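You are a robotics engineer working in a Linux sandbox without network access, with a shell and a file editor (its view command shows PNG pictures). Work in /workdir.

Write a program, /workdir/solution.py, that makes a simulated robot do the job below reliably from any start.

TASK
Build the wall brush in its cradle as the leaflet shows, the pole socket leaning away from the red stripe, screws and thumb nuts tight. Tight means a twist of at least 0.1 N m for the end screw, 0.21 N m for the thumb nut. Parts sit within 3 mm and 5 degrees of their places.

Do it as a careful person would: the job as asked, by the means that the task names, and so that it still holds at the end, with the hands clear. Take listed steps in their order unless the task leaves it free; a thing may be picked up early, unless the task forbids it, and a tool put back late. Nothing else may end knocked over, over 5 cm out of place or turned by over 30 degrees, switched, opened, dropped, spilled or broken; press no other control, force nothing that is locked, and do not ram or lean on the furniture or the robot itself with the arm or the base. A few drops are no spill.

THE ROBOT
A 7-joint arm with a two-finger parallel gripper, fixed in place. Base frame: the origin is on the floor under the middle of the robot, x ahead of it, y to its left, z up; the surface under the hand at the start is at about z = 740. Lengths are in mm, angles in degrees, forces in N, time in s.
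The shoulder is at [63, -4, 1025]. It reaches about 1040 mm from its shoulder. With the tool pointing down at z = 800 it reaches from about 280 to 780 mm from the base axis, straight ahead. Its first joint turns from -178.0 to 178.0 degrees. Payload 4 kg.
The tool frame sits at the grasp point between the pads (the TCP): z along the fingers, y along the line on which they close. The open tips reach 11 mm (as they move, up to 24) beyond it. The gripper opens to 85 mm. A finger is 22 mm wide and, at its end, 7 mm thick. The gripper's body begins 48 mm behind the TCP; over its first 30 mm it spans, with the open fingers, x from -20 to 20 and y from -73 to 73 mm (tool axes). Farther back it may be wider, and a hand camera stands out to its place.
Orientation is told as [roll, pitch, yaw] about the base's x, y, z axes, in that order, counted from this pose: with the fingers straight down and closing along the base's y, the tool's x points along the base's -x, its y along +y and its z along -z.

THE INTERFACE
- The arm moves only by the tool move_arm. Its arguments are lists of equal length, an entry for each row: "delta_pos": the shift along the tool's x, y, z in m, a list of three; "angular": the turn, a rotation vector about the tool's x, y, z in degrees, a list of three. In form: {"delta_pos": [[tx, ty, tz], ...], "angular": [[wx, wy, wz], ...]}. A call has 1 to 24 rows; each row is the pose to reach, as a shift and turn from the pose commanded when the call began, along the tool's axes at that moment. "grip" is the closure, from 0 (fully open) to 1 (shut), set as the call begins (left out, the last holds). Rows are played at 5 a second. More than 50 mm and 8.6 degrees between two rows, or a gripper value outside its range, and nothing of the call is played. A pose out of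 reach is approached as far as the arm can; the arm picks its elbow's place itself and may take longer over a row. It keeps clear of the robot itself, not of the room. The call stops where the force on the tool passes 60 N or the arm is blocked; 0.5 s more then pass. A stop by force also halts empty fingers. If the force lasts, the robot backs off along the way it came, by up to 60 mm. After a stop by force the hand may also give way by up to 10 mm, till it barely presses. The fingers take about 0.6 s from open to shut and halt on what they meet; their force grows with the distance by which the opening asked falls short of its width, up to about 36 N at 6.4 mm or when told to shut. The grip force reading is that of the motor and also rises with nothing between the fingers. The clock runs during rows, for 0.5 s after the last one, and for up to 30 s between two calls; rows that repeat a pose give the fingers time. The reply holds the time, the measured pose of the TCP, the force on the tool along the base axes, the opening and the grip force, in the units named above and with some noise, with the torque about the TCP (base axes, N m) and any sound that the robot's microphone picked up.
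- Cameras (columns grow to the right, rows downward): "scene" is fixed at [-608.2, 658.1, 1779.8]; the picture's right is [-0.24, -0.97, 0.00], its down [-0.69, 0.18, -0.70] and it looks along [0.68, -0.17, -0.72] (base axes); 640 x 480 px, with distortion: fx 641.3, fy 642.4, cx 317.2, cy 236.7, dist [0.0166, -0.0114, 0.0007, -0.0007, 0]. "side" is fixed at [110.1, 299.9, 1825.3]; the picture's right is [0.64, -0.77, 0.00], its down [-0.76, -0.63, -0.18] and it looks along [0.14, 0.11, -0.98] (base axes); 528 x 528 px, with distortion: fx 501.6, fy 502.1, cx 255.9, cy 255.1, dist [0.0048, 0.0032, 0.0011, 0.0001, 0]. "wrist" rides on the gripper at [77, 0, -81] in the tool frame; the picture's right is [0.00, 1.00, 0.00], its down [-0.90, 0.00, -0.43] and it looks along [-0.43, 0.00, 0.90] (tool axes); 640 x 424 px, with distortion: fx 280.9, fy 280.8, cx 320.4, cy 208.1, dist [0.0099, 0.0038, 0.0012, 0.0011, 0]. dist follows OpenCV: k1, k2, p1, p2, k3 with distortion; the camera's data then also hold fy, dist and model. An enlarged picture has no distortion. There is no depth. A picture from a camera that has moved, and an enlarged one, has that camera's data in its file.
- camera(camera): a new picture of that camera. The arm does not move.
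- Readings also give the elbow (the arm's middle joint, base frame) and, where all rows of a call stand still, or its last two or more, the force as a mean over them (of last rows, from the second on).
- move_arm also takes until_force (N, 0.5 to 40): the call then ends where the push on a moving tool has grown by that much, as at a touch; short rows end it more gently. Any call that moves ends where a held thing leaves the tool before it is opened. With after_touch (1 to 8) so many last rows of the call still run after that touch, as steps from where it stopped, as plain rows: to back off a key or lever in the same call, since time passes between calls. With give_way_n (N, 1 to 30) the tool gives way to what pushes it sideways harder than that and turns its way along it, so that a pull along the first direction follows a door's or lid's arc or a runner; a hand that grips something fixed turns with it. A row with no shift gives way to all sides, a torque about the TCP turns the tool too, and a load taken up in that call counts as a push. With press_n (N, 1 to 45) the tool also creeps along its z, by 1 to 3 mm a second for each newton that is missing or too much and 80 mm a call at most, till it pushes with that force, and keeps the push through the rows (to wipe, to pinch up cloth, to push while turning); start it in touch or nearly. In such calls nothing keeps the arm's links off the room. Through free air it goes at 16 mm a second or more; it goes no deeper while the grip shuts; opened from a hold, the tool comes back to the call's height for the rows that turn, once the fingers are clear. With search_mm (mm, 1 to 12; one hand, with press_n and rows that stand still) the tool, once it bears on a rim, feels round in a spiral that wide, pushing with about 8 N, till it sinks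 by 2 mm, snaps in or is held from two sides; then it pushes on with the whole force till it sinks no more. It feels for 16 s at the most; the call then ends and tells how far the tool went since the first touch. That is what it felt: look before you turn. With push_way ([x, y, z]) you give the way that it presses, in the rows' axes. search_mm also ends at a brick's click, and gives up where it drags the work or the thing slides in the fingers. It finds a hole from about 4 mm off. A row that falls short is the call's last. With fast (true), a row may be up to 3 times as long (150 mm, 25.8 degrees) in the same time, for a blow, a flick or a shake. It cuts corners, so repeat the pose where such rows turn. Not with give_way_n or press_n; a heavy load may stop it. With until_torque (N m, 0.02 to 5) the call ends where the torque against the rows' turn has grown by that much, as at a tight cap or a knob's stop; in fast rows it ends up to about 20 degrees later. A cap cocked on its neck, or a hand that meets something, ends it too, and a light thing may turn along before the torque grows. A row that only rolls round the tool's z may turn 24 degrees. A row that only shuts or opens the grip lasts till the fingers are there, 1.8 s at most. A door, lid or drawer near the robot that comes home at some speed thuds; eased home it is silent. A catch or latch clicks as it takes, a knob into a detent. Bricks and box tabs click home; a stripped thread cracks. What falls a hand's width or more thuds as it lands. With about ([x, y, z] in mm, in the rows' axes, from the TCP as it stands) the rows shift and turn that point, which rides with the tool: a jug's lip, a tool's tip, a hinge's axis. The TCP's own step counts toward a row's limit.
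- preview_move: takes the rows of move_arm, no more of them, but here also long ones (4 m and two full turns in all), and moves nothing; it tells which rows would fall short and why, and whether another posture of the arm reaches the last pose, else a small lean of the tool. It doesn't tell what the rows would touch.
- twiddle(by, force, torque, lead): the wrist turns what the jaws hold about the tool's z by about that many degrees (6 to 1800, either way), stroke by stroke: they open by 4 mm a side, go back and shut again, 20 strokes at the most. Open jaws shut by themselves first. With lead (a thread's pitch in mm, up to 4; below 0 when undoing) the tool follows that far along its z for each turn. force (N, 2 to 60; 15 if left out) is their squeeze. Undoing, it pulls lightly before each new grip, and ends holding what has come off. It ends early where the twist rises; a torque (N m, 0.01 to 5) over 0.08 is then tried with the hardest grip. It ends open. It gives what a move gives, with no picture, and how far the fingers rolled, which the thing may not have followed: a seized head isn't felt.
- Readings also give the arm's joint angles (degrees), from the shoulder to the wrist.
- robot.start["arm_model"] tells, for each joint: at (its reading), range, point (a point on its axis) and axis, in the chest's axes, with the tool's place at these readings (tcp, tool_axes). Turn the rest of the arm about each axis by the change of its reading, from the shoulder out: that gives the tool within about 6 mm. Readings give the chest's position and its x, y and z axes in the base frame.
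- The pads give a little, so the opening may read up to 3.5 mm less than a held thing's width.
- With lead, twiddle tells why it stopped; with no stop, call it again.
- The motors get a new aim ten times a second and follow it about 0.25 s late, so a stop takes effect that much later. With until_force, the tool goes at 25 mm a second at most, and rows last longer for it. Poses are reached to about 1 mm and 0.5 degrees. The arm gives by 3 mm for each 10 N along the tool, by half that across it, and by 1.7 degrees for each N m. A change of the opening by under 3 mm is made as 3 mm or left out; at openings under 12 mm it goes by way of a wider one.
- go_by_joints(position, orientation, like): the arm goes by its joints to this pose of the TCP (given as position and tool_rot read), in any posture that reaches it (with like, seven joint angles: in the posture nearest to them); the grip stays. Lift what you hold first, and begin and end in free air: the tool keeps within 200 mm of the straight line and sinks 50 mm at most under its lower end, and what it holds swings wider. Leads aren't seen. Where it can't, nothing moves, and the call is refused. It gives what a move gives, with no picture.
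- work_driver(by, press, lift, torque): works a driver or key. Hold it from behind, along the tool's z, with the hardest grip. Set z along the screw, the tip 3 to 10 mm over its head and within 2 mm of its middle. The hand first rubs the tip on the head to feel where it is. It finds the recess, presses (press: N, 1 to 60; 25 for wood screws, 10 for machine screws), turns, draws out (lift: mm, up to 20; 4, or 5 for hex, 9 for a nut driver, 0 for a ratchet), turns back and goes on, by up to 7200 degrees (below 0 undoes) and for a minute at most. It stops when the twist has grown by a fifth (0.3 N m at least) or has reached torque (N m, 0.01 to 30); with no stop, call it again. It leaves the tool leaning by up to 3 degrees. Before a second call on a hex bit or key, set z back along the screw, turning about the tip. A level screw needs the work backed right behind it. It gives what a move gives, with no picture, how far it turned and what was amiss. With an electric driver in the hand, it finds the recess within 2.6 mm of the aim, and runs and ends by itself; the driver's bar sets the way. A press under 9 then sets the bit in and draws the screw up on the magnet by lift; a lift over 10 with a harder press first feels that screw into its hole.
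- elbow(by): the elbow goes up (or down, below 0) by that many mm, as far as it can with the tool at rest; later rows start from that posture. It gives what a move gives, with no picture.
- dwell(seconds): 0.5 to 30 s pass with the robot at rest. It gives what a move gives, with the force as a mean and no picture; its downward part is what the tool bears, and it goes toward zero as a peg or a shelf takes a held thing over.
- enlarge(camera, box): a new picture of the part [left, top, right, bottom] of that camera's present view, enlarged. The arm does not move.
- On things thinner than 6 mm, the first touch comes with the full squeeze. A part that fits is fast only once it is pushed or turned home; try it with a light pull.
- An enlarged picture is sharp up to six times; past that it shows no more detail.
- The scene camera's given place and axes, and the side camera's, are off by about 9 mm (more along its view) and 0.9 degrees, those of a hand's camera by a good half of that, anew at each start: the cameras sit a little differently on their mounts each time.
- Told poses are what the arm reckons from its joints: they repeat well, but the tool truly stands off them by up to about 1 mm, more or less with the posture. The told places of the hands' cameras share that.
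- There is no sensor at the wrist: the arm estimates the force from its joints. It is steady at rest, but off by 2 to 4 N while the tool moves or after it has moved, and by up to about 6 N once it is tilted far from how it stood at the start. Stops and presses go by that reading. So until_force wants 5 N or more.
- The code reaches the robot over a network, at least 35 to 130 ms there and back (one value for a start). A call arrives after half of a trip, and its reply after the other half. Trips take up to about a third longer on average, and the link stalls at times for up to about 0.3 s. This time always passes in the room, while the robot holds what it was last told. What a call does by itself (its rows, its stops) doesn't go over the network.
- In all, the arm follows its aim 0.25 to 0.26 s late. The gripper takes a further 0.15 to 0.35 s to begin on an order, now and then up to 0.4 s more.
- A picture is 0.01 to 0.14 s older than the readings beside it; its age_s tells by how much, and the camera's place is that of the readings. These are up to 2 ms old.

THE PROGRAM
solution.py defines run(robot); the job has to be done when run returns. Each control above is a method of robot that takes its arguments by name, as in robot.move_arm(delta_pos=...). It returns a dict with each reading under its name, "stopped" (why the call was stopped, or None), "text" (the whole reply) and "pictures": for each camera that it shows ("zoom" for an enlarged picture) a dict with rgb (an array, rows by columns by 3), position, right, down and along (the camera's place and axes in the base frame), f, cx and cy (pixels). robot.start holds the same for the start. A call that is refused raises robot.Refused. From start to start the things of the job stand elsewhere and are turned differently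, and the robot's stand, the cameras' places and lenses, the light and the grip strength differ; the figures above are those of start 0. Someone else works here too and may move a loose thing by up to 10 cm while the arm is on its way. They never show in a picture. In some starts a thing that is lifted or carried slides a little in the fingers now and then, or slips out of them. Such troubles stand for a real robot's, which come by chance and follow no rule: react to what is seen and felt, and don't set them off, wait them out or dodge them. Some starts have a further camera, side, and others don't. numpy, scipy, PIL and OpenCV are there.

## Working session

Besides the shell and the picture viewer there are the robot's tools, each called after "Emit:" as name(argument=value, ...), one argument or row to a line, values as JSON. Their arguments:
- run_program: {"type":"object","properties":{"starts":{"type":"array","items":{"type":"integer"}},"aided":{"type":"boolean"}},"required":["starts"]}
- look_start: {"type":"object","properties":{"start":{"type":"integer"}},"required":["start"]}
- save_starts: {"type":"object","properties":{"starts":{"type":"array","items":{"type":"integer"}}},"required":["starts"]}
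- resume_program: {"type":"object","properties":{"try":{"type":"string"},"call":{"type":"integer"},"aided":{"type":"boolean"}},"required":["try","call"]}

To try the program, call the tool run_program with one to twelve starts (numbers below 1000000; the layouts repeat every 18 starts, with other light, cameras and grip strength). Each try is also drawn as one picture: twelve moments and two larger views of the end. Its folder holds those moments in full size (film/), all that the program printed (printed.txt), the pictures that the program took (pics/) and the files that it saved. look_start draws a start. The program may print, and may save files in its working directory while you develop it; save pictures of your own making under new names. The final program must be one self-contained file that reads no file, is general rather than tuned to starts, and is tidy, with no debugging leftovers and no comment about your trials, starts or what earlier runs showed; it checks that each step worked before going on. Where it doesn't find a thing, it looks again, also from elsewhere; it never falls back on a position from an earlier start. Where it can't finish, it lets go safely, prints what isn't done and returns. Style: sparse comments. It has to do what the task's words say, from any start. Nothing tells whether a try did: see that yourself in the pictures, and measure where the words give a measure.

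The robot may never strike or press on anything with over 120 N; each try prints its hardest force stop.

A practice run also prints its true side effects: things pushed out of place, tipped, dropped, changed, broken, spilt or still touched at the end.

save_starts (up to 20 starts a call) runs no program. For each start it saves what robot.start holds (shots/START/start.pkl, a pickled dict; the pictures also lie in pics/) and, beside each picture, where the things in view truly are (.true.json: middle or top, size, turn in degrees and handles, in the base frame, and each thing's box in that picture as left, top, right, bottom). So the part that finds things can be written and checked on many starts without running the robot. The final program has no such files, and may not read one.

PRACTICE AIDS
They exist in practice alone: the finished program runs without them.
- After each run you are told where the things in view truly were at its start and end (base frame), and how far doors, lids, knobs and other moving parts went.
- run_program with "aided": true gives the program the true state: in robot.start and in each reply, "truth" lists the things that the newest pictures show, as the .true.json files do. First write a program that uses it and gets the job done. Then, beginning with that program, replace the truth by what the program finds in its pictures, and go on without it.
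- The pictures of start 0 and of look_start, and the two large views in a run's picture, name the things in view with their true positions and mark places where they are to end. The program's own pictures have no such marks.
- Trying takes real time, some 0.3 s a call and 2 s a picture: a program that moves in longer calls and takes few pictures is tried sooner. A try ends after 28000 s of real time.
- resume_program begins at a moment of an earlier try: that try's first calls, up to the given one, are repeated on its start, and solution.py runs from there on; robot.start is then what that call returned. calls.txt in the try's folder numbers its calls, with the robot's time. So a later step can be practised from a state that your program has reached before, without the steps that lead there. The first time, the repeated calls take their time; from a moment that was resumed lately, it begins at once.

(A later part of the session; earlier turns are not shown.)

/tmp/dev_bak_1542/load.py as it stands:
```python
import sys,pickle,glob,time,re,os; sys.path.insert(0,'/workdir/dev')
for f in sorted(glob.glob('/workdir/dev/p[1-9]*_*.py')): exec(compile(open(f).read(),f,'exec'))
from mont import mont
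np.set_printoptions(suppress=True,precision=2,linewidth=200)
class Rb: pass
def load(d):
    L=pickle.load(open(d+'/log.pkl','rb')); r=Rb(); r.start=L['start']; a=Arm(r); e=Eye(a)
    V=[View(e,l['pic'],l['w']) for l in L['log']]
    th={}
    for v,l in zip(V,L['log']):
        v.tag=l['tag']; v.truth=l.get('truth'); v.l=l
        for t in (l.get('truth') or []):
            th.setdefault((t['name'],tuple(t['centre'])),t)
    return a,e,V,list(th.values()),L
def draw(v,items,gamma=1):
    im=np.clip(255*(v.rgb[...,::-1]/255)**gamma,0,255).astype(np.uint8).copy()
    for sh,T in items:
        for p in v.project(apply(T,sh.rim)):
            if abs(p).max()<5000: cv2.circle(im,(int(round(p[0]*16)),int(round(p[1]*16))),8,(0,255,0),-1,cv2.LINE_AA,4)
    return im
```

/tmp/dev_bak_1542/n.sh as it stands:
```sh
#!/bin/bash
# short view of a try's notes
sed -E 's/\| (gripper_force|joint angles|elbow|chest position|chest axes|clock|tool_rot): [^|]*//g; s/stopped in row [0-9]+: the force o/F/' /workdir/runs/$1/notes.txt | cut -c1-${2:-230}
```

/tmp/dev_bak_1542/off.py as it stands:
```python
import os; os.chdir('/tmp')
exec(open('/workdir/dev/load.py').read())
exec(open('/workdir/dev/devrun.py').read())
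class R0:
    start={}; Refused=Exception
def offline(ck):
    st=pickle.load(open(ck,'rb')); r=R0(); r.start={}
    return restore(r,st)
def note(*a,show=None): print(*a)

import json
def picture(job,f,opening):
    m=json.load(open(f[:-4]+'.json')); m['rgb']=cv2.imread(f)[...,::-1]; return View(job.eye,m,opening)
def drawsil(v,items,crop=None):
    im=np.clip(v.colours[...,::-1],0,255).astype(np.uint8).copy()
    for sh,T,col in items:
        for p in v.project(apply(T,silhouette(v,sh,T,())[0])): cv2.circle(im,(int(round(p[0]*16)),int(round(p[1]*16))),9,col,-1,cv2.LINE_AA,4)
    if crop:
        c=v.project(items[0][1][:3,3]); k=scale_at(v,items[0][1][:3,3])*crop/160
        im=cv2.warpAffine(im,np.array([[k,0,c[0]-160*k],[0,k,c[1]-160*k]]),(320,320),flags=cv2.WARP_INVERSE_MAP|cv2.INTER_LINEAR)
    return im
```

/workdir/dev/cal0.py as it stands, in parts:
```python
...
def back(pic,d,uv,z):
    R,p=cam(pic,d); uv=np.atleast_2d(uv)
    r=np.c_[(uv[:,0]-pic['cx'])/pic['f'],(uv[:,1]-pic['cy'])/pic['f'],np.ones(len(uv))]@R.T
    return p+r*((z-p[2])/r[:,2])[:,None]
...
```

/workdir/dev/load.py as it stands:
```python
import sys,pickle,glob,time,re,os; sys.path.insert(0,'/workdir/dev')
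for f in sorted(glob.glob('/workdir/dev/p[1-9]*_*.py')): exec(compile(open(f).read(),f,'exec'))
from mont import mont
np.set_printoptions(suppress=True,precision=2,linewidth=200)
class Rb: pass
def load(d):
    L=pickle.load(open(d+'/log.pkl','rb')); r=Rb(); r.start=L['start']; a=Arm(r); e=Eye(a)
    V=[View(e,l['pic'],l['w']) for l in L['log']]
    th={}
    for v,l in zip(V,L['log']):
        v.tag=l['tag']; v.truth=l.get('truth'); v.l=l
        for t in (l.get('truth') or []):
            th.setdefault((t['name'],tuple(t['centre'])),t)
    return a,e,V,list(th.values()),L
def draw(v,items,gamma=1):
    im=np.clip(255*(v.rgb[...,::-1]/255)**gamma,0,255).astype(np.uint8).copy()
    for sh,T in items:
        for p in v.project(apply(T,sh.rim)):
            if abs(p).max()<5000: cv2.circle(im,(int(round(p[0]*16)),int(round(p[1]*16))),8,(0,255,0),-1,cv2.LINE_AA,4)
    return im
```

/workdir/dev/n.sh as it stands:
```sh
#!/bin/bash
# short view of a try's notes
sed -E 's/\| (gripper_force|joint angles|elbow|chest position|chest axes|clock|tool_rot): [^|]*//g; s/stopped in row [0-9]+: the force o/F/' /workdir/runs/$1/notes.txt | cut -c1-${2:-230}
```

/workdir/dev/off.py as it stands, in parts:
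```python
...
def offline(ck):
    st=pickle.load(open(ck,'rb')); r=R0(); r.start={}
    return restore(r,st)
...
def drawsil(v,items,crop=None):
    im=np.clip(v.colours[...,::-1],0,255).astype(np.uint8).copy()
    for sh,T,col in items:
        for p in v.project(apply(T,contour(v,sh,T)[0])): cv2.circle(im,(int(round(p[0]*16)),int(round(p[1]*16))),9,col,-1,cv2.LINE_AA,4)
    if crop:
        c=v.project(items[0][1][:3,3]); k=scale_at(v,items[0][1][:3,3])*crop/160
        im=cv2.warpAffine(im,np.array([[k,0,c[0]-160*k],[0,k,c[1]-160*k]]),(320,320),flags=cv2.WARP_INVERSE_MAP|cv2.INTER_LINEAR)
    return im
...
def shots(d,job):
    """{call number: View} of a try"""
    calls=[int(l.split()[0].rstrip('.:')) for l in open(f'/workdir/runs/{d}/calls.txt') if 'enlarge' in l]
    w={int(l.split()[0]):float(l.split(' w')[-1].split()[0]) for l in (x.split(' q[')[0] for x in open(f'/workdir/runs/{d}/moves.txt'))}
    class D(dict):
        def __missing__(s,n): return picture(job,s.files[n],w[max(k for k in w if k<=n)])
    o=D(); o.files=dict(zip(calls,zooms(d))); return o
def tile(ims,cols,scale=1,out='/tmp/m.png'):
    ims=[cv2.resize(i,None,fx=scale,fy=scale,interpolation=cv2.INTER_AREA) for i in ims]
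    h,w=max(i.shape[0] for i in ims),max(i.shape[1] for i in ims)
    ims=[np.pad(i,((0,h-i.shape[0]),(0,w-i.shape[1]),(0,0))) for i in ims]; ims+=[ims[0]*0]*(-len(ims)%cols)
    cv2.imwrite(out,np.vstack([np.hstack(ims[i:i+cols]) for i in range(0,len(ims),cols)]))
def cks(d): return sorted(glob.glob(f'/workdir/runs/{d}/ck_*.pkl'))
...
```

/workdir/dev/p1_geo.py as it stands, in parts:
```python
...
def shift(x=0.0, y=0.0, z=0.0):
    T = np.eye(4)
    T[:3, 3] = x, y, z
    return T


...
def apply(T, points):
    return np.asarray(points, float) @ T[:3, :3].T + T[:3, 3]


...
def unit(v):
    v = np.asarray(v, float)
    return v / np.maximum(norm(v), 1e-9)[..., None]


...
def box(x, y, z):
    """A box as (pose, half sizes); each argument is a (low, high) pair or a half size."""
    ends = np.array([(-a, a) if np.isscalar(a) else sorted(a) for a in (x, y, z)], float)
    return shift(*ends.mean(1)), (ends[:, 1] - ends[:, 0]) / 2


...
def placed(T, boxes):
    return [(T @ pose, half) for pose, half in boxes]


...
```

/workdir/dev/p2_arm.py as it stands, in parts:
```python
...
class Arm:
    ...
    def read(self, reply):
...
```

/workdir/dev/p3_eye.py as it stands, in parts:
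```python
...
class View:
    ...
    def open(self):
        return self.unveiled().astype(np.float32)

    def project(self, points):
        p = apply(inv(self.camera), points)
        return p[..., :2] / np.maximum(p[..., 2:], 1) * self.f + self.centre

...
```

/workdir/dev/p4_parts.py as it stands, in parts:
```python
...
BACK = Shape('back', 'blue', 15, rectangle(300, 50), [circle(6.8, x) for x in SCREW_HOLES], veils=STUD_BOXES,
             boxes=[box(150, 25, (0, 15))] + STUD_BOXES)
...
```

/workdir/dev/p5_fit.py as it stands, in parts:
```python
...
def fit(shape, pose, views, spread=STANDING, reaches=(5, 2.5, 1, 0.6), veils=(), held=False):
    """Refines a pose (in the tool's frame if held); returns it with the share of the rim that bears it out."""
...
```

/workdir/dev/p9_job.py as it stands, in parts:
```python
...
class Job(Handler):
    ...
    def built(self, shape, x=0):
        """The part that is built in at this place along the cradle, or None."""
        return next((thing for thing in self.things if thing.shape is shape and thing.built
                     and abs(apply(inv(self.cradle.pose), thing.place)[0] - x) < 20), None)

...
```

```bash
cd /workdir; dev/n.sh 027_start39 150 | grep -v -e handle -e dwell -e moments -e settled -e lifted -e touch; awk 'NR%4==0' /tmp/hd2.out; tail -1 /tmp/hd2.out
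```

```text
297 bit 0.70 [ 0.1 -0.1 -0.   0.   0.   0.6] tip [  0.3  -0.4 154.9] [true [0.5 0.3 0.9] y-0 t1]
299 gauge tip [-0.2  0.1  0. ] F [-2.3 -1.2 -1.4] M [0.16, -0.43, -0.06] q7 119.60 yaw -19.90 t 659.20 Fn the tool changed by as much as was ask
299 in hand [  0.3  -0.4 154.9]
302 bit 0.78 [  0.3  -0.4 154.9] [true [0.7 0.8 1. ] y0 t1]
303 head 0.84 [ 1.4 -0.8 -0.   0.   0.   0. ]
303 truth {'centre': [566.0, 302.0, 803.0], 'yaw': -85.0, 'tilt': 0} [566.4 301.3 815.9]
308 rolled tip [ 0.1  1.1 -4.2] F [-2.5 -0.8 10.4] M [-0.06, -0.05, 0.0] q7 -124.70 yaw 69.80 t 675.70 None
314 rolled tip [ 0.5  1.  -5.1] F [-3.4 -1.8 11. ] M [-0.05, -0.16, -0.07] q7 -125.20 yaw 70.10 t 695.10 None
321 rolled tip [ 0.3  0.9 -5.8] F [-2.8 -0.8 11.7] M [-0.06, 0.03, -0.03] q7 -126.10 yaw 69.70 t 716.10 None
327 rolled tip [ 0.2  1.1 -6.4] F [-3.8 -2.1 10.7] M [0.13, -0.22, -0.08] q7 -126.70 yaw 69.70 t 735.60 None
333 rolled tip [ 0.1  0.9 -7.4] F [-3.9  0.6 10.8] M [0.1, -0.2, -0.02] q7 -125.60 yaw 70.30 t 756.60 None
339 rolled tip [ 0.2  1.1 -8.3] F [-3.1  0.4 11.7] M [-0.2, -0.17, 0.07] q7 -118.40 yaw 70.20 t 779.50 None
345 stopped stopped in row 24: the torque grew by the amount asked; the commanded pose is now the measured one
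345 rolled tip [ 0.2  1.4 -8.7] F [-0.3  0.  -2.3] M [-0.11, -0.08, -0.14] q7 -106.20 yaw 84.30 t 801.40 stopped in row 24: the torque grew by the amo
346 stopped stopped in row 4: the torque grew by the amount asked; the commanded pose is now the measured one
346 again tip [ 0.2  1.4 -8.6] F [-1.3 -1.2 -0.8] M [-0.1, -0.23, -0.18] q7 -111.80 yaw 78.00 t 802.70 stopped in row 4: the torque grew by the amount
347 stopped stopped in row 4: the torque grew by the amount asked; the commanded pose is now the measured one
347 more tip [ 0.   1.2 -8.6] F [-1.1 -0.6 -0.1] M [-0.09, -0.17, -0.02] q7 -115.90 yaw 73.60 t 804.10 stopped in row 4: the torque grew by the amount
348 stopped stopped in row 3: the torque grew by the amount asked; the commanded pose is now the measured one
348 more tip [-0.   1.3 -8.6] F [-0.7 -1.   0. ] M [0.04, -0.08, 0.03] q7 -117.50 yaw 71.90 t 805.20 stopped in row 3: the torque grew by the amount a
349 forced tip [ 0.2  0.9 -8.8] F [-3.1 -2.9 14.1] M [-0.08, 0.12, 0.35] q7 -124.60 yaw 64.50 t 806.60 None
350 forced tip [-0.   0.9 -8.8] F [-3.5 -1.1 13.5] M [-0.23, 0.0, 0.32] q7 -131.30 yaw 57.20 t 808.00 None
351 forced tip [ 0.3  1.2 -8.8] F [-3.2 -1.2 13.5] M [-0.23, 0.12, 0.39] q7 -138.70 yaw 49.10 t 809.40 None
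352 forced tip [ 0.2  1.  -8.8] F [-2.7 -2.8 13.8] M [-0.09, 0.09, 0.48] q7 -146.00 yaw 41.30 t 810.90 None
353 forced tip [ 0.4  1.3 -8.9] F [-2.5 -2.2 12.1] M [-0.15, 0.11, 0.7] q7 -153.50 yaw 33.10 t 812.30 None
354 forced tip [ 0.5  1.4 -8.8] F [-1.9 -2.6 13. ] M [-0.35, 0.0, 0.8] q7 -161.00 yaw 25.30 t 813.70 None
355 forced tip [ 1.   1.5 -8.8] F [-1.3 -1.6 12.8] M [-0.28, 0.02, 0.77] q7 -168.30 yaw 17.60 t 815.10 None
356 forced tip [ 1.4  1.3 -8.9] F [-2.  -2.4 15.2] M [-0.32, 0.01, 0.85] q7 -175.40 yaw 9.70 t 816.50 None
357 forced tip [ 1.6  0.9 -8.8] F [-1.9 -1.4 10.3] M [-0.19, -0.13, 0.89] q7 -175.20 yaw 1.70 t 817.90 None
358 forced tip [ 1.2  0.8 -9.1] F [-1.  -1.  11.1] M [-0.38, 0.09, 0.91] q7 -175.10 yaw -1.80 t 819.00 None
362 bit 0.78 [-0.7 -0.   0.   0.  -0.  -0.4] tip [  1.2  -0.4 155.3] [true [1.  0.2 1.4] y-0 t1]
362 truth {'centre': [566.0, 302.0, 798.0], 'yaw': -174.0, 'tilt': 0}
362 END ['tightening the screw at 136 mm', 'putting the screwdriver back']
37 335 [5.38, 0.55, 5.33, 0.54, 5.6, 0.55, 5.34, 0.54]
38 262 [0.12, 0.75, -0.37, 0.75, 0.16, 0.75, -0.39, 0.74]
38 298 [-0.33, 0.95, -0.22, 0.95, -0.25, 0.96, -0.21, 0.95]
39 296 [2.95, 0.93, 3.76, 0.93, 2.93, 0.95, 3.75, 0.91]
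39 321 [2.96, 0.99, 4.01, 0.98, 2.87, 0.99, 4.0, 0.98]
39 361 [-0.44, 0.93, -0.85, 0.93, -0.32, 0.9, -0.82, 0.9]
42 332 [-0.65, 0.88, -1.01, 0.88, -0.57, 0.92, -0.93, 0.92]
42 358 [0.1, 0.84, -0.15, 0.83, 0.17, 0.84, -0.12, 0.82]
42 391 [-0.45, 0.99, -0.47, 1.0, -0.38, 1.0, -0.44, 1.0]
48 303 [4.93, 0.56, 4.67, 0.58, 5.03, 0.55, 4.71, 0.57]
49 358 [5.04, 0.66, 4.75, 0.63, 5.12, 0.66, 4.76, 0.63]
49 385 [4.35, 0.57, 4.59, 0.49, 4.28, 0.54, 4.59, 0.51]
49 415 [12.41, 0.46, 12.6, 0.46, 12.53, 0.45, 12.59, 0.45]
51 326 [4.41, 0.98, 5.3, 0.98, 4.34, 0.98, 5.31, 0.98]
51 356 [4.53, 0.95, 5.28, 0.99, 4.12, 0.98, 5.29, 0.99]
51 390 [5.18, 0.99, 6.64, 1.0, 5.01, 1.0, 6.63, 0.98]
52 283 [3.37, 0.94, 4.32, 0.95, 3.29, 0.94, 4.31, 0.95]
52 310 [3.29, 0.99, 4.38, 0.99, 3.25, 0.99, 4.37, 0.98]
52 358 [0.95, 0.86, 1.17, 0.86, 1.0, 0.85, 1.18, 0.85]
61 316 [-0.74, 0.85, -0.92, 0.9, -0.61, 0.84, -0.88, 0.88]
61 348 [-1.4, 0.76, -1.62, 0.77, -1.28, 0.75, -1.58, 0.76]
[20.6 21.8 20.6 21.8] [3.5 3.8 3.5 3.8] [0.4 0.4 0.4 0.4]
```

```bash
cd /workdir
for s in 37 38 39 42 61 51 52 48 49 54; do echo "== $s"; dev/n.sh 023_start$s 900 | grep -E " (outline|lower screw |head |feel|done the screw|pick screw )" | awk '/pick screw /{p=1} /done the screw at 136/{print; exit} p' | sed -E 's/feel clock.*(measured one|\]\]) /feel /' | cut -c1-140; done
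```

```text
== 37
235 pick screw 10.50 39.40 [-0.3 -0.5 -0.9] [-0.3 -0.3 -0.1  0.3 -0.   0.1]
237 outline 0.70 [-0.9 -1.2  0.3  0.   0.1 -1.7] [true [ 1.1 -1.6 -1.8] y118 t82]
242 outline 0.72 [-0.1 -0.  -0.1  0.  -0.4 -0.1] [true [ 0.2 -0.9 -1.8] y118 t82]
244 lower screw None [ 0.4 -0.8  3.7] [ 0.8 -0.8  0.2 -0.  -0.1 -0.1]
255 pick screw 10.90 39.00 [-0.9 -0.5 -0.1] [ 0.4  0.1 -0.5  0.2 -0.1  0.3]
257 outline 0.70 [-0.5 -1.7 -0.2 -0.   1.   1.5] [true [ 1.2 -3.2 -0.5] y124 t81]
263 outline 0.83 [ 0.2 -0.  -0.1  0.  -0.2 -0. ] [true [ 2.1 -0.9  2.2] y166 t3]
270 lower screw Fn [-1.  -0.7 -0.5] [ 6.2 -0.   0.9  0.2 -0.1  0.1]
271 feel [-0.1  2.3  0.6] [-4.2 -3.1 -1.4 -0.1 -1.3  0.3]
274 head 0.76 [ 0.1  1.3 -0.1  0.   0.   0. ]
274 == done the screw at -136 mm 465.60 40
285 pick screw 10.90 39.20 [ 0.   0.3 -1.7] [-0.1  0.2  0.2 -0.   0.1 -0.1]
287 outline 0.67 [-1.  -1.3  0.7 -0.   0.3  2.1] [true [ 1.3 -1.6 -1.2] y122 t81]
293 outline 0.72 [-0.9 -0.2 -0.2  0.  -0.8 -1.4] [true [ 3.4 -2.4  1.4] y179 t1]
296 lower screw None [-0.5 -0.6 -1.8] [-2.7  0.4 -0.3  0.2  0.   0.1]
299 head 0.86 [ 0.2  0.6 -0.   0.   0.   0. ]
299 == done the screw at 136 mm 511.40 43
== 38
204 pick screw 10.90 40.60 [ 0.4 -0.1  1.2] [-0.4 -0.1  0.2 -0.1 -0.   0.2]
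206 outline 0.77 [-2.6  0.9  0.3  0.   1.1 -2.9] [true [-1.  -1.1 -0.5] y117 t81]
210 outline 0.85 [-0.4  0.2 -0.1 -0.   0.   0.8] [true [0.3 0.7 1.6] y158 t2]
213 lower screw Fn [ 0.3 -0.5  1.7] [ 5.8 -0.6  0.2 -0.1 -0.6 -0.1]
214 feel [ 0.9 -1.   2.3] [-3.9 -0.1  1.4  0.2 -1.4 -0.6]
217 head 0.81 [-2.3  0.5 -0.1  0.   0.   0. ]
217 == done the screw at -136 mm 362.40 30
228 pick screw 10.90 40.90 [-0.1  0.2  0.5] [-0.6 -0.4  0.3 -0.2  0.3 -0.1]
230 outline 0.82 [-1.9  0.2  0.7 -0.   0.1  1.3] [true [-2.6 -0.9 -0.6] y-132 t80]
236 outline 0.70 [ 0.2  0.  -0.   0.  -0.3 -0. ] [true [ 0.4 -0.5  1.9] y-168 t2]
240 lower screw Fn [ 1.  -2.2  1.2] [ 5.3  0.6  0.4  0.2 -0.4 -0.4]
241 feel [ 1.4 -1.6  0.8] [-1.4 -2.8  2.3 -0.2 -0.8  0.1]
244 head 0.82 [-1.9 -4.2 -0.2  0.   0.   0. ]
244 == done the screw at 136 mm 419.40 34
== 39
207 pick screw 10.80 43.00 [-0.5 -0.1 -1.2] [ 0.2 -1.  -0.1  0.3  0.1  0.1]
209 outline 0.65 [-0.4  1.2 -0.2  0.   0.2 -2. ] [true [ 0.7  0.6 -0.7] y-126 t81]
212 outline 0.65 [-0.2 -0.  -0.2 -0.   0.2  0.2] [true [ 1.1  1.1 -0.7] y-127 t81]
214 lower screw None [-0.7 -2.5  1.1] [-0.5 -0.  -1.   0.   0.1 -0.2]
224 pick screw 10.50 42.60 [-0.2 -0.8 -0.6] [ 0.2  0.3 -0.1 -0.3  0.2  0.3]
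226 outline 0.72 [-0.4  0.3 -0.1  0.   0.5  1.3] [true [ 1.7  1.2 -1.1] y-126 t81]
231 outline 0.80 [ 0.3 -0.  -0.1  0.   0.   0.7] [true [1.5 1.  0.5] y-171 t2]
234 lower screw None [-2.2 -1.6  2.6] [-1.8  0.2 -0.2 -0.  -0.4  0. ]
237 head 0.81 [ 1.1 -1.4 -0.   0.   0.   0. ]
237 == done the screw at -136 mm 406.10 43
244 pick screw 10.80 43.10 [-1.9 -0.8 -0.3] [ 0.  -0.3  0.4 -0.1 -0.1 -0.1]
246 outline 0.71 [ 0.2  0.5  0.1  0.   0.5 -0.2] [true [ 1.2  0.9 -1.2] y141 t81]
253 outline 0.78 [-0.2 -0.  -0.1  0.   0.   0.2] [true [0.6 1.6 0. ] y172 t2]
256 lower screw None [-1.  -0.3  0.1] [-2.7 -0.  -0.3  0.2  0.2  0. ]
259 head 0.80 [-0.3 -0.3 -0.   0.   0.   0. ]
259 == done the screw at 136 mm 449.60 47
== 42
258 pick screw 10.60 41.80 [ 0.1 -0.7 -0.5] [ 0.1 -0.  -0.1  0.  -0.   0.2]
260 outline 0.75 [-1.7 -0.7  0.1 -0.   1.   0.6] [true [-0.7 -2.1 -0.1] y-131 t81]
264 outline 0.84 [-0.1  0.1 -0.1 -0.   0.   0.2] [true [-0.8 -1.3 -0.4] y-175 t2]
267 lower screw None [-0.9  0.6 -2.2] [-3.6  0.1 -0.3 -0.3  0.  -0.1]
270 head 0.81 [ 2.   2.6 -0.   0.   0.   0. ]
270 == done the screw at -136 mm 440.70 40
281 pick screw 10.30 41.70 [ 0.2  0.4 -0.4] [ 0.2  0.3 -0.3  0.4  0.  -0.2]
283 outline 0.80 [-0.3 -0.4  0.2 -0.   1.2 -0.9] [true [-0.1 -0.5 -1.7] y118 t82]
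288 outline 0.87 [-0.1  0.1 -0.1  0.   0.2 -0.1] [true [-0.3 -0.1 -0.6] y163 t1]
292 lower screw None [-3.2  1.   3.4] [-3.   0.  -0.7 -0.  -0.1 -0. ]
295 head 0.77 [-1.   2.2 -0.   0.   0.   0. ]
295 == done the screw at 136 mm 485.60 43
== 61
216 pick screw 10.90 38.30 [-0.5  2.3  2.9] [ 0.4  0.5  0.4  0.   0.  -0.3]
218 outline 0.50 [ 0.8 -1.1  0.3 -0.   0.5 -1. ] [true [-3.1  1.6 -1.2] y151 t81]
221 outline 0.56 [-0.9  0.1  0.5  0.  -0.6 -0.3] [true [-2.9  0.6 -2.3] y153 t81]
223 lower screw F [-0.8  1.1  2. ] [-0.4 -0.4  0.7 -0.4  0.2 -0.1]
234 pick screw 10.90 38.70 [0.6 0.7 0.9] [-0.2 -0.4  0.2  0.1  0.1  0. ]
236 outline 0.79 [-1.9  0.9  0.2 -0.   0.8  2.5] [true [-0.6  1.1 -0.8] y121 t81]
246 pick screw 10.90 38.40 [-0.9  1.2  1.5] [ 0.2  0.1 -0.1  0.3  0.1  0.2]
248 outline 0.50 [-2.   0.   0.7 -0.   0.5  7.3] [true [-0.8  2.1 -0.8] y85 t84]
253 outline 0.83 [-0.8  1.7 -0.2  0.   0.4 -8. ] [true [-0.2 -0.6  2. ] y168 t9]
257 lower screw None [0.2 1.  1.8] [-2.7 -0.3  0.3  0.1 -0.3 -0.1]
260 head 0.80 [-1.1 -0.8 -0.1  0.   0.   0. ]
260 == done the screw at -136 mm 474.90 40
269 pick screw 10.90 38.80 [0.4 2.6 2.3] [ 0.2  0.2 -0.2 -0.   0.  -0. ]
271 outline 0.78 [-0.3  0.7  0.3 -0.   1.1  3.6] [true [-1.9  2.7 -0.5] y116 t82]
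277 outline 0.79 [-0.5  0.2 -0.1  0.  -0.1  0.4] [true [-0.5 -0.1  2. ] y161 t2]
281 lower screw Fn [1.5 1.3 4.6] [ 5.3  0.1  0.6 -0.1 -0.3  0.1]
282 feel [-0.2  1.3  3. ] [-2.3 -1.3  2.  -0.4 -1.   0.3]
285 head 0.86 [-0.5 -1.8 -0.   0.   0.   0. ]
285 == done the screw at 136 mm 524.60 43
== 51
238 pick screw 25.90 29.10 [-0.3 -0.7 -0.4] [ 0.2  0.3 -0.4 -0.2  0.2  0.2]
240 outline 0.47 [-0.3 -0.6 -0.   0.   0.8  3. ] [true [ 1.6  2.6 -0.3] y-111 t84]
243 outline 0.41 [ 0.1  0.1 -0.2  0.   0.3 -0.4] [true [-1.3  1.9  0.5] y-113 t84]
245 lower screw None [-0.7 -1.3  5.3] [ 0.7  0.4 -0.8 -0.  -0.2  0.1]
254 pick screw 10.20 28.70 [ 1.3 -0.3 -0.5] [-0.3  0.2  0.3 -0.4 -0.2  0.4]
256 outline 0.79 [-0.4  0.9  0.  -0.   0.6  1.7] [true [ 1.1  1.2 -1. ] y-125 t81]
261 outline 0.87 [ 0.1 -0.   0.   0.   0.1 -0. ] [true [1.8 0.9 0.3] y-166 t2]
264 lower screw None [ 0.8 -1.8  5.3] [-1.  -0.2  0.  -0.5 -0.6  0. ]
267 head 0.78 [ 1.9  0.5 -0.   0.   0.   0. ]
267 == done the screw at -136 mm 465.70 44
276 pick screw 10.90 28.60 [0.2 0.3 1. ] [ 0.1  0.1 -0.8 -0.2 -0.3 -0.1]
278 outline 0.37 [ 0.5 -0.7 -0.3 -0.  -0.3 -3. ] [true [ 1.1  1.  -0.7] y119 t82]
281 outline 0.47 [-0.   0.2 -0.   0.  -0.4 -0.5] [true [ 1.1  1.6 -0.3] y118 t82]
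283 lower screw None [-0.5 -0.5  3.5] [ 0.3  0.6 -0.9 -0.2 -0.3 -0.2]
294 pick screw 10.20 28.80 [-0.5 -0.4 -0.5] [-0.1  0.4 -0.4  0.  -0.2  0.1]
296 outline 0.79 [-0.4  0.9  0.4 -0.   1.1  1.2] [true [ 0.5  0.7 -1.5] y118 t82]
301 outline 0.79 [-0.   0.2  0.1 -0.  -1.2  0.4] [true [ 1.4 -0.3 -0.5] y163 t2]
304 lower screw Fn [ 0.8 -0.6  3. ] [ 8.1  0.5  1.1 -0.5 -0.3 -0.1]
305 feel [ 1.1 -0.2  1.6] [-1.7  1.3 -1.6 -0.6 -1.   0.2]
308 head 0.85 [ 2. -0.  0.  0.  0.  0.]
308 == done the screw at 136 mm 548.80 53
== 52
214 pick screw 10.30 35.90 [-2.3  1.8 -0.4] [-0.1  0.1  0.2  0.4 -0.1  0.1]
216 outline 0.81 [-1.  -1.1  0.1 -0.   1.1 -0. ] [true [-0.6 -1.4 -1.3] y119 t82]
220 outline 0.81 [-0.  -0.1 -0.1 -0.   0.  -0.7] [true [ 2.1 -0.7 -0.4] y170 t1]
223 lower screw None [ 1.1 -0.6  0.2] [-2.7 -0.5 -0.6 -0.   0.3 -0.2]
226 head 0.78 [ 0.2  0.1 -0.1  0.   0.   0. ]
226 == done the screw at -136 mm 379.90 27
234 pick screw 10.30 35.60 [-1.   0.9 -0.1] [-0.  -0.3 -0.4 -0.2 -0.   0. ]
236 outline 0.80 [ 0.7 -1.2  0.3  0.   1.5  0.9] [true [-0.5 -0.2 -1.7] y-115 t83]
239 outline 0.80 [-0.2 -0.2 -0.1 -0.  -0.9 -0.9] [true [ 2.3 -2.8 -0.5] y-157 t1]
244 lower screw None [-0.3 -1.1  3. ] [-1.9 -0.1  0.3  0.   0.1 -0.1]
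247 head 0.86 [ 0.4  1.2 -0.   0.   0.   0. ]
247 == done the screw at 136 mm 418.50 30
== 48
218 pick screw 10.70 32.60 [-1.3  3.2  1.3] [-0.  -0.2  0.1 -0.2 -0.1  0.1]
220 outline 0.75 [-2.1 -1.3  0.7 -0.   0.5 -1.1] [true [ 0.5 -2.1 -1.3] y-130 t82]
224 outline 0.85 [-0.1  0.1 -0.  -0.   0.5 -0.2] [true [ 1.2 -0.6  1.6] y-168 t1]
227 lower screw Fn [-1.8  3.7  2. ] [ 5.1  0.1  0.7 -0.1 -0.5 -0. ]
228 feel [-2.5  2.4  2. ] [-4.1 -1.   2.  -0.2 -0.7 -0.3]
231 head 0.83 [-1.4 -2.2 -0.1  0.   0.   0. ]
231 == done the screw at -136 mm 375.40 31
239 pick screw 10.40 32.90 [1.5 2.  1.7] [ 0.3 -0.3 -0.1  0.  -0.2 -0.3]
241 outline 0.77 [-1.9 -1.3 -0.2  0.  -0.2 -0.9] [true [-0.2 -2.2 -0.2] y-122 t80]
249 outline 0.85 [ 0.2  0.2 -0.1 -0.   0.2  0.3] [true [-1.3  0.1  0.8] y-165 t1]
253 lower screw Fn [-1.   0.2  1.9] [ 5.3 -1.1  0.5 -0.1 -0.3 -0.1]
254 feel [-0.6  1.1  1.2] [-5.5 -0.3  1.4  0.4 -1.2 -0.4]
257 head 0.77 [ 0.7  0.6 -0.1  0.   0.   0. ]
257 == done the screw at 136 mm 439.60 44
== 49
302 pick screw 10.70 22.00 [-0.3  0.6 -0.6] [ 0.1  0.3  0.3 -0.2 -0.   0.1]
304 outline 0.81 [-3.4 -0.5  0.2 -0.  -0.5 -2.1] [true [-2.   1.2 -0.5] y113 t81]
309 outline 0.87 [-0.5 -0.  -0.1  0.   0.1 -0.1] [true [-0.6 -0.9  2.7] y158 t1]
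312 lower screw F [-0.8  0.3  0.1] [ 3.7 -0.4  0.4  0.3 -0.1  0. ]
313 feel [ 0.5 -2.  -1.1] [-5.5 -0.8  0.2  0.  -0.7 -0.7]
316 head 0.81 [ 1.1 -0.5 -0.   0.   0.   0. ]
316 == done the screw at -136 mm 513.80 33
324 pick screw 10.70 22.40 [-0.2 -0.2 -0.7] [-0.3 -0.4 -0.7 -0.1 -0.3 -0.1]
326 outline 0.47 [ 0.3 -0.8 -0.4 -0.   0.6 -1.4] [true [-4.1 -3.   0.5] y145 t82]
331 outline 0.51 [ 0.6  0.1  0.1 -0.  -0.7  0.4] [true [-1.5 -1.1 -4.3] y173 t2]
334 lower screw None [-2.1 -1.   5.2] [-1.7 -0.5 -0.5  0.2 -0.2  0.3]
337 head 0.79 [ 1.9  0.5 -0.1  0.   0.   0. ]
337 == done the screw at 136 mm 553.20 37
== 54
226 pick screw 10.40 24.20 [ 0.  -2.3  1.4] [ 0.6  0.1 -0.2 -0.  -0.3  0.3]
228 outline 0.72 [-2.2 -0.7  0.3  0.   0.5 -1.5] [true [-0.2 -1.9 -0.3] y-117 t81]
232 outline 0.81 [ 0.1  0.2 -0.1  0.   0.5  0.3] [true [-0.5  0.   1.4] y-166 t1]
236 lower screw None [ 2.8 -1.9  0.8] [-2.9 -0.3  0.1 -0.4 -0.   0.3]
239 head 0.78 [-0.2  1.  -0.   0.   0.   0. ]
239 == done the screw at -136 mm 375.40 31
252 pick screw 25.90 23.90 [-0.3 -2.1 -0.1] [ 0.  -0.1  0.1  0.2  0.   0. ]
254 outline 0.33 [ 1.4 -1.3 -0.3  0.   0.   1.5] [true [-3.  -1.   0.2] y-178 t83]
256 outline 0.46 [-0.1  0.  -0.1 -0.   0.1 -0.1] [true [-2.4  0.3 -0.4] y-176 t83]
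258 lower screw None [ 0.5 -2.6  3.5] [ 0.4 -0.4 -1.  -0.1 -0.1  0.2]
267 pick screw 10.90 23.50 [ 0.8 -1.4  0.4] [-0.6 -0.7  0.1 -0.1 -0.1 -0.1]
269 outline 0.79 [-2.6 -0.9  0.7 -0.   1.7  1.6] [true [-1.  -0.2 -1.4] y-113 t83]
274 outline 0.77 [-0.5 -0.2  0.1 -0.   0.1 -0.8] [true [-0.2 -1.2 -0.1] y-157 t1]
277 lower screw Fn [ 4.8 -1.4  2.6] [ 6.2  0.5  0.9 -0.1 -0.3 -0.2]
278 feel clock: 464.9 | position: [414.6, 390.4, 829.7] | joints allow a turn about the tool's z of: [100.0, -330.0] | the tool went since t
281 head 0.14 [-3.4 -1.5 -0.   0.   0.   0. ]
283 head 0.21 [-1.1 -0.2  0.   0.   0.   0. ]
285 head 0.22 [ 0.2 -0.2 -0.   0.   0.   0. ]
```

```bash
cd /workdir; cat > /tmp/h1.py <<'EOF'
exec(open('/workdir/dev/off.py').read())
import re
cases={37:[(263,-136,'F'),(293,136,'')],38:[(210,-136,'F'),(236,136,'F')],39:[(231,-136,''),(253,136,'')],42:[(264,-136,''),(288,136,'')],61:[(253,-136,''),(277,136,'F')],51:[(261,-136,''),(301,136,'F')],52:[(220,-136,''),(239,136,'')],48:[(224,-136,'F'),(249,136,'F')],49:[(309,-136,'f'),(331,136,'')],54:[(232,-136,''),(274,136,'F')]}
ims=[]
for s,cs in cases.items():
    d=f'023_start{s}'; job=offline(cks(d)[7]); S=shots(d,job); back=job.built(BACK)
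    if back is None: job=offline(cks(d)[8]); back=job.built(BACK)
    for n,x,f in cs:
        v=S[n]; hole=back.pose@shift(x,0,0)
        veil=placed(v.tool,[box((-8,25),6,(-5,45))])
        pose,share=fit(BACK,back.pose,[v],(2,2,0.05,0.02,0.02,0.02),(4,2,1,0.6),veil)
        off=apply(pose,[x,0,15])-apply(back.pose,[x,0,15]); fw=unit(v.tool[:3,2]*[1,1,0]); sd=v.tool[:3,1]
        print(s,n,f,'share %.2f'%share,'fwd %.1f side %.1f'%(off@fw,off@sd), 'px',v.project(apply(back.pose,[x,0,15])).round())
        ims.append(drawsil(v,[(BACK,back.pose,(0,0,255)),(BACK,pose,(0,255,0))]))
tile(ims[:12],4,0.55)
EOF
python3 /tmp/h1.py
```

```text
37 263 F share 0.00 fwd 0.0 side 0.0 px [345. 414.]
37 293  share 0.00 fwd 0.0 side 0.0 px [318. 408.]
38 210 F share 0.00 fwd 0.0 side 0.0 px [301. 386.]
38 236 F share 0.00 fwd 0.0 side 0.0 px [317. 364.]
39 231  share 0.00 fwd 0.0 side 0.0 px [329. 356.]
39 253  share 0.00 fwd 0.0 side 0.0 px [324. 405.]
42 264  share 0.00 fwd 0.0 side 0.0 px [324. 418.]
42 288  share 0.00 fwd 0.0 side 0.0 px [298. 423.]
61 253  share 0.00 fwd 0.0 side 0.0 px [380. 463.]
61 277 F share 0.00 fwd 0.0 side 0.0 px [340. 455.]
51 261  share 0.00 fwd 0.0 side 0.0 px [313. 376.]
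51 301 F share 0.00 fwd 0.0 side 0.0 px [309. 429.]
52 220  share 0.00 fwd 0.0 side 0.0 px [330. 367.]
52 239  share 0.00 fwd 0.0 side 0.0 px [348. 418.]
48 224 F share 0.00 fwd 0.0 side 0.0 px [335. 412.]
48 249 F share 0.00 fwd 0.0 side 0.0 px [310. 436.]Traceback (most recent call last):
  File "/tmp/h1.py", line 9, in <module>
    v=S[n]; hole=back.pose@shift(x,0,0)
                 ^^^^^^^^^
AttributeError: 'NoneType' object has no attribute 'pose'
```

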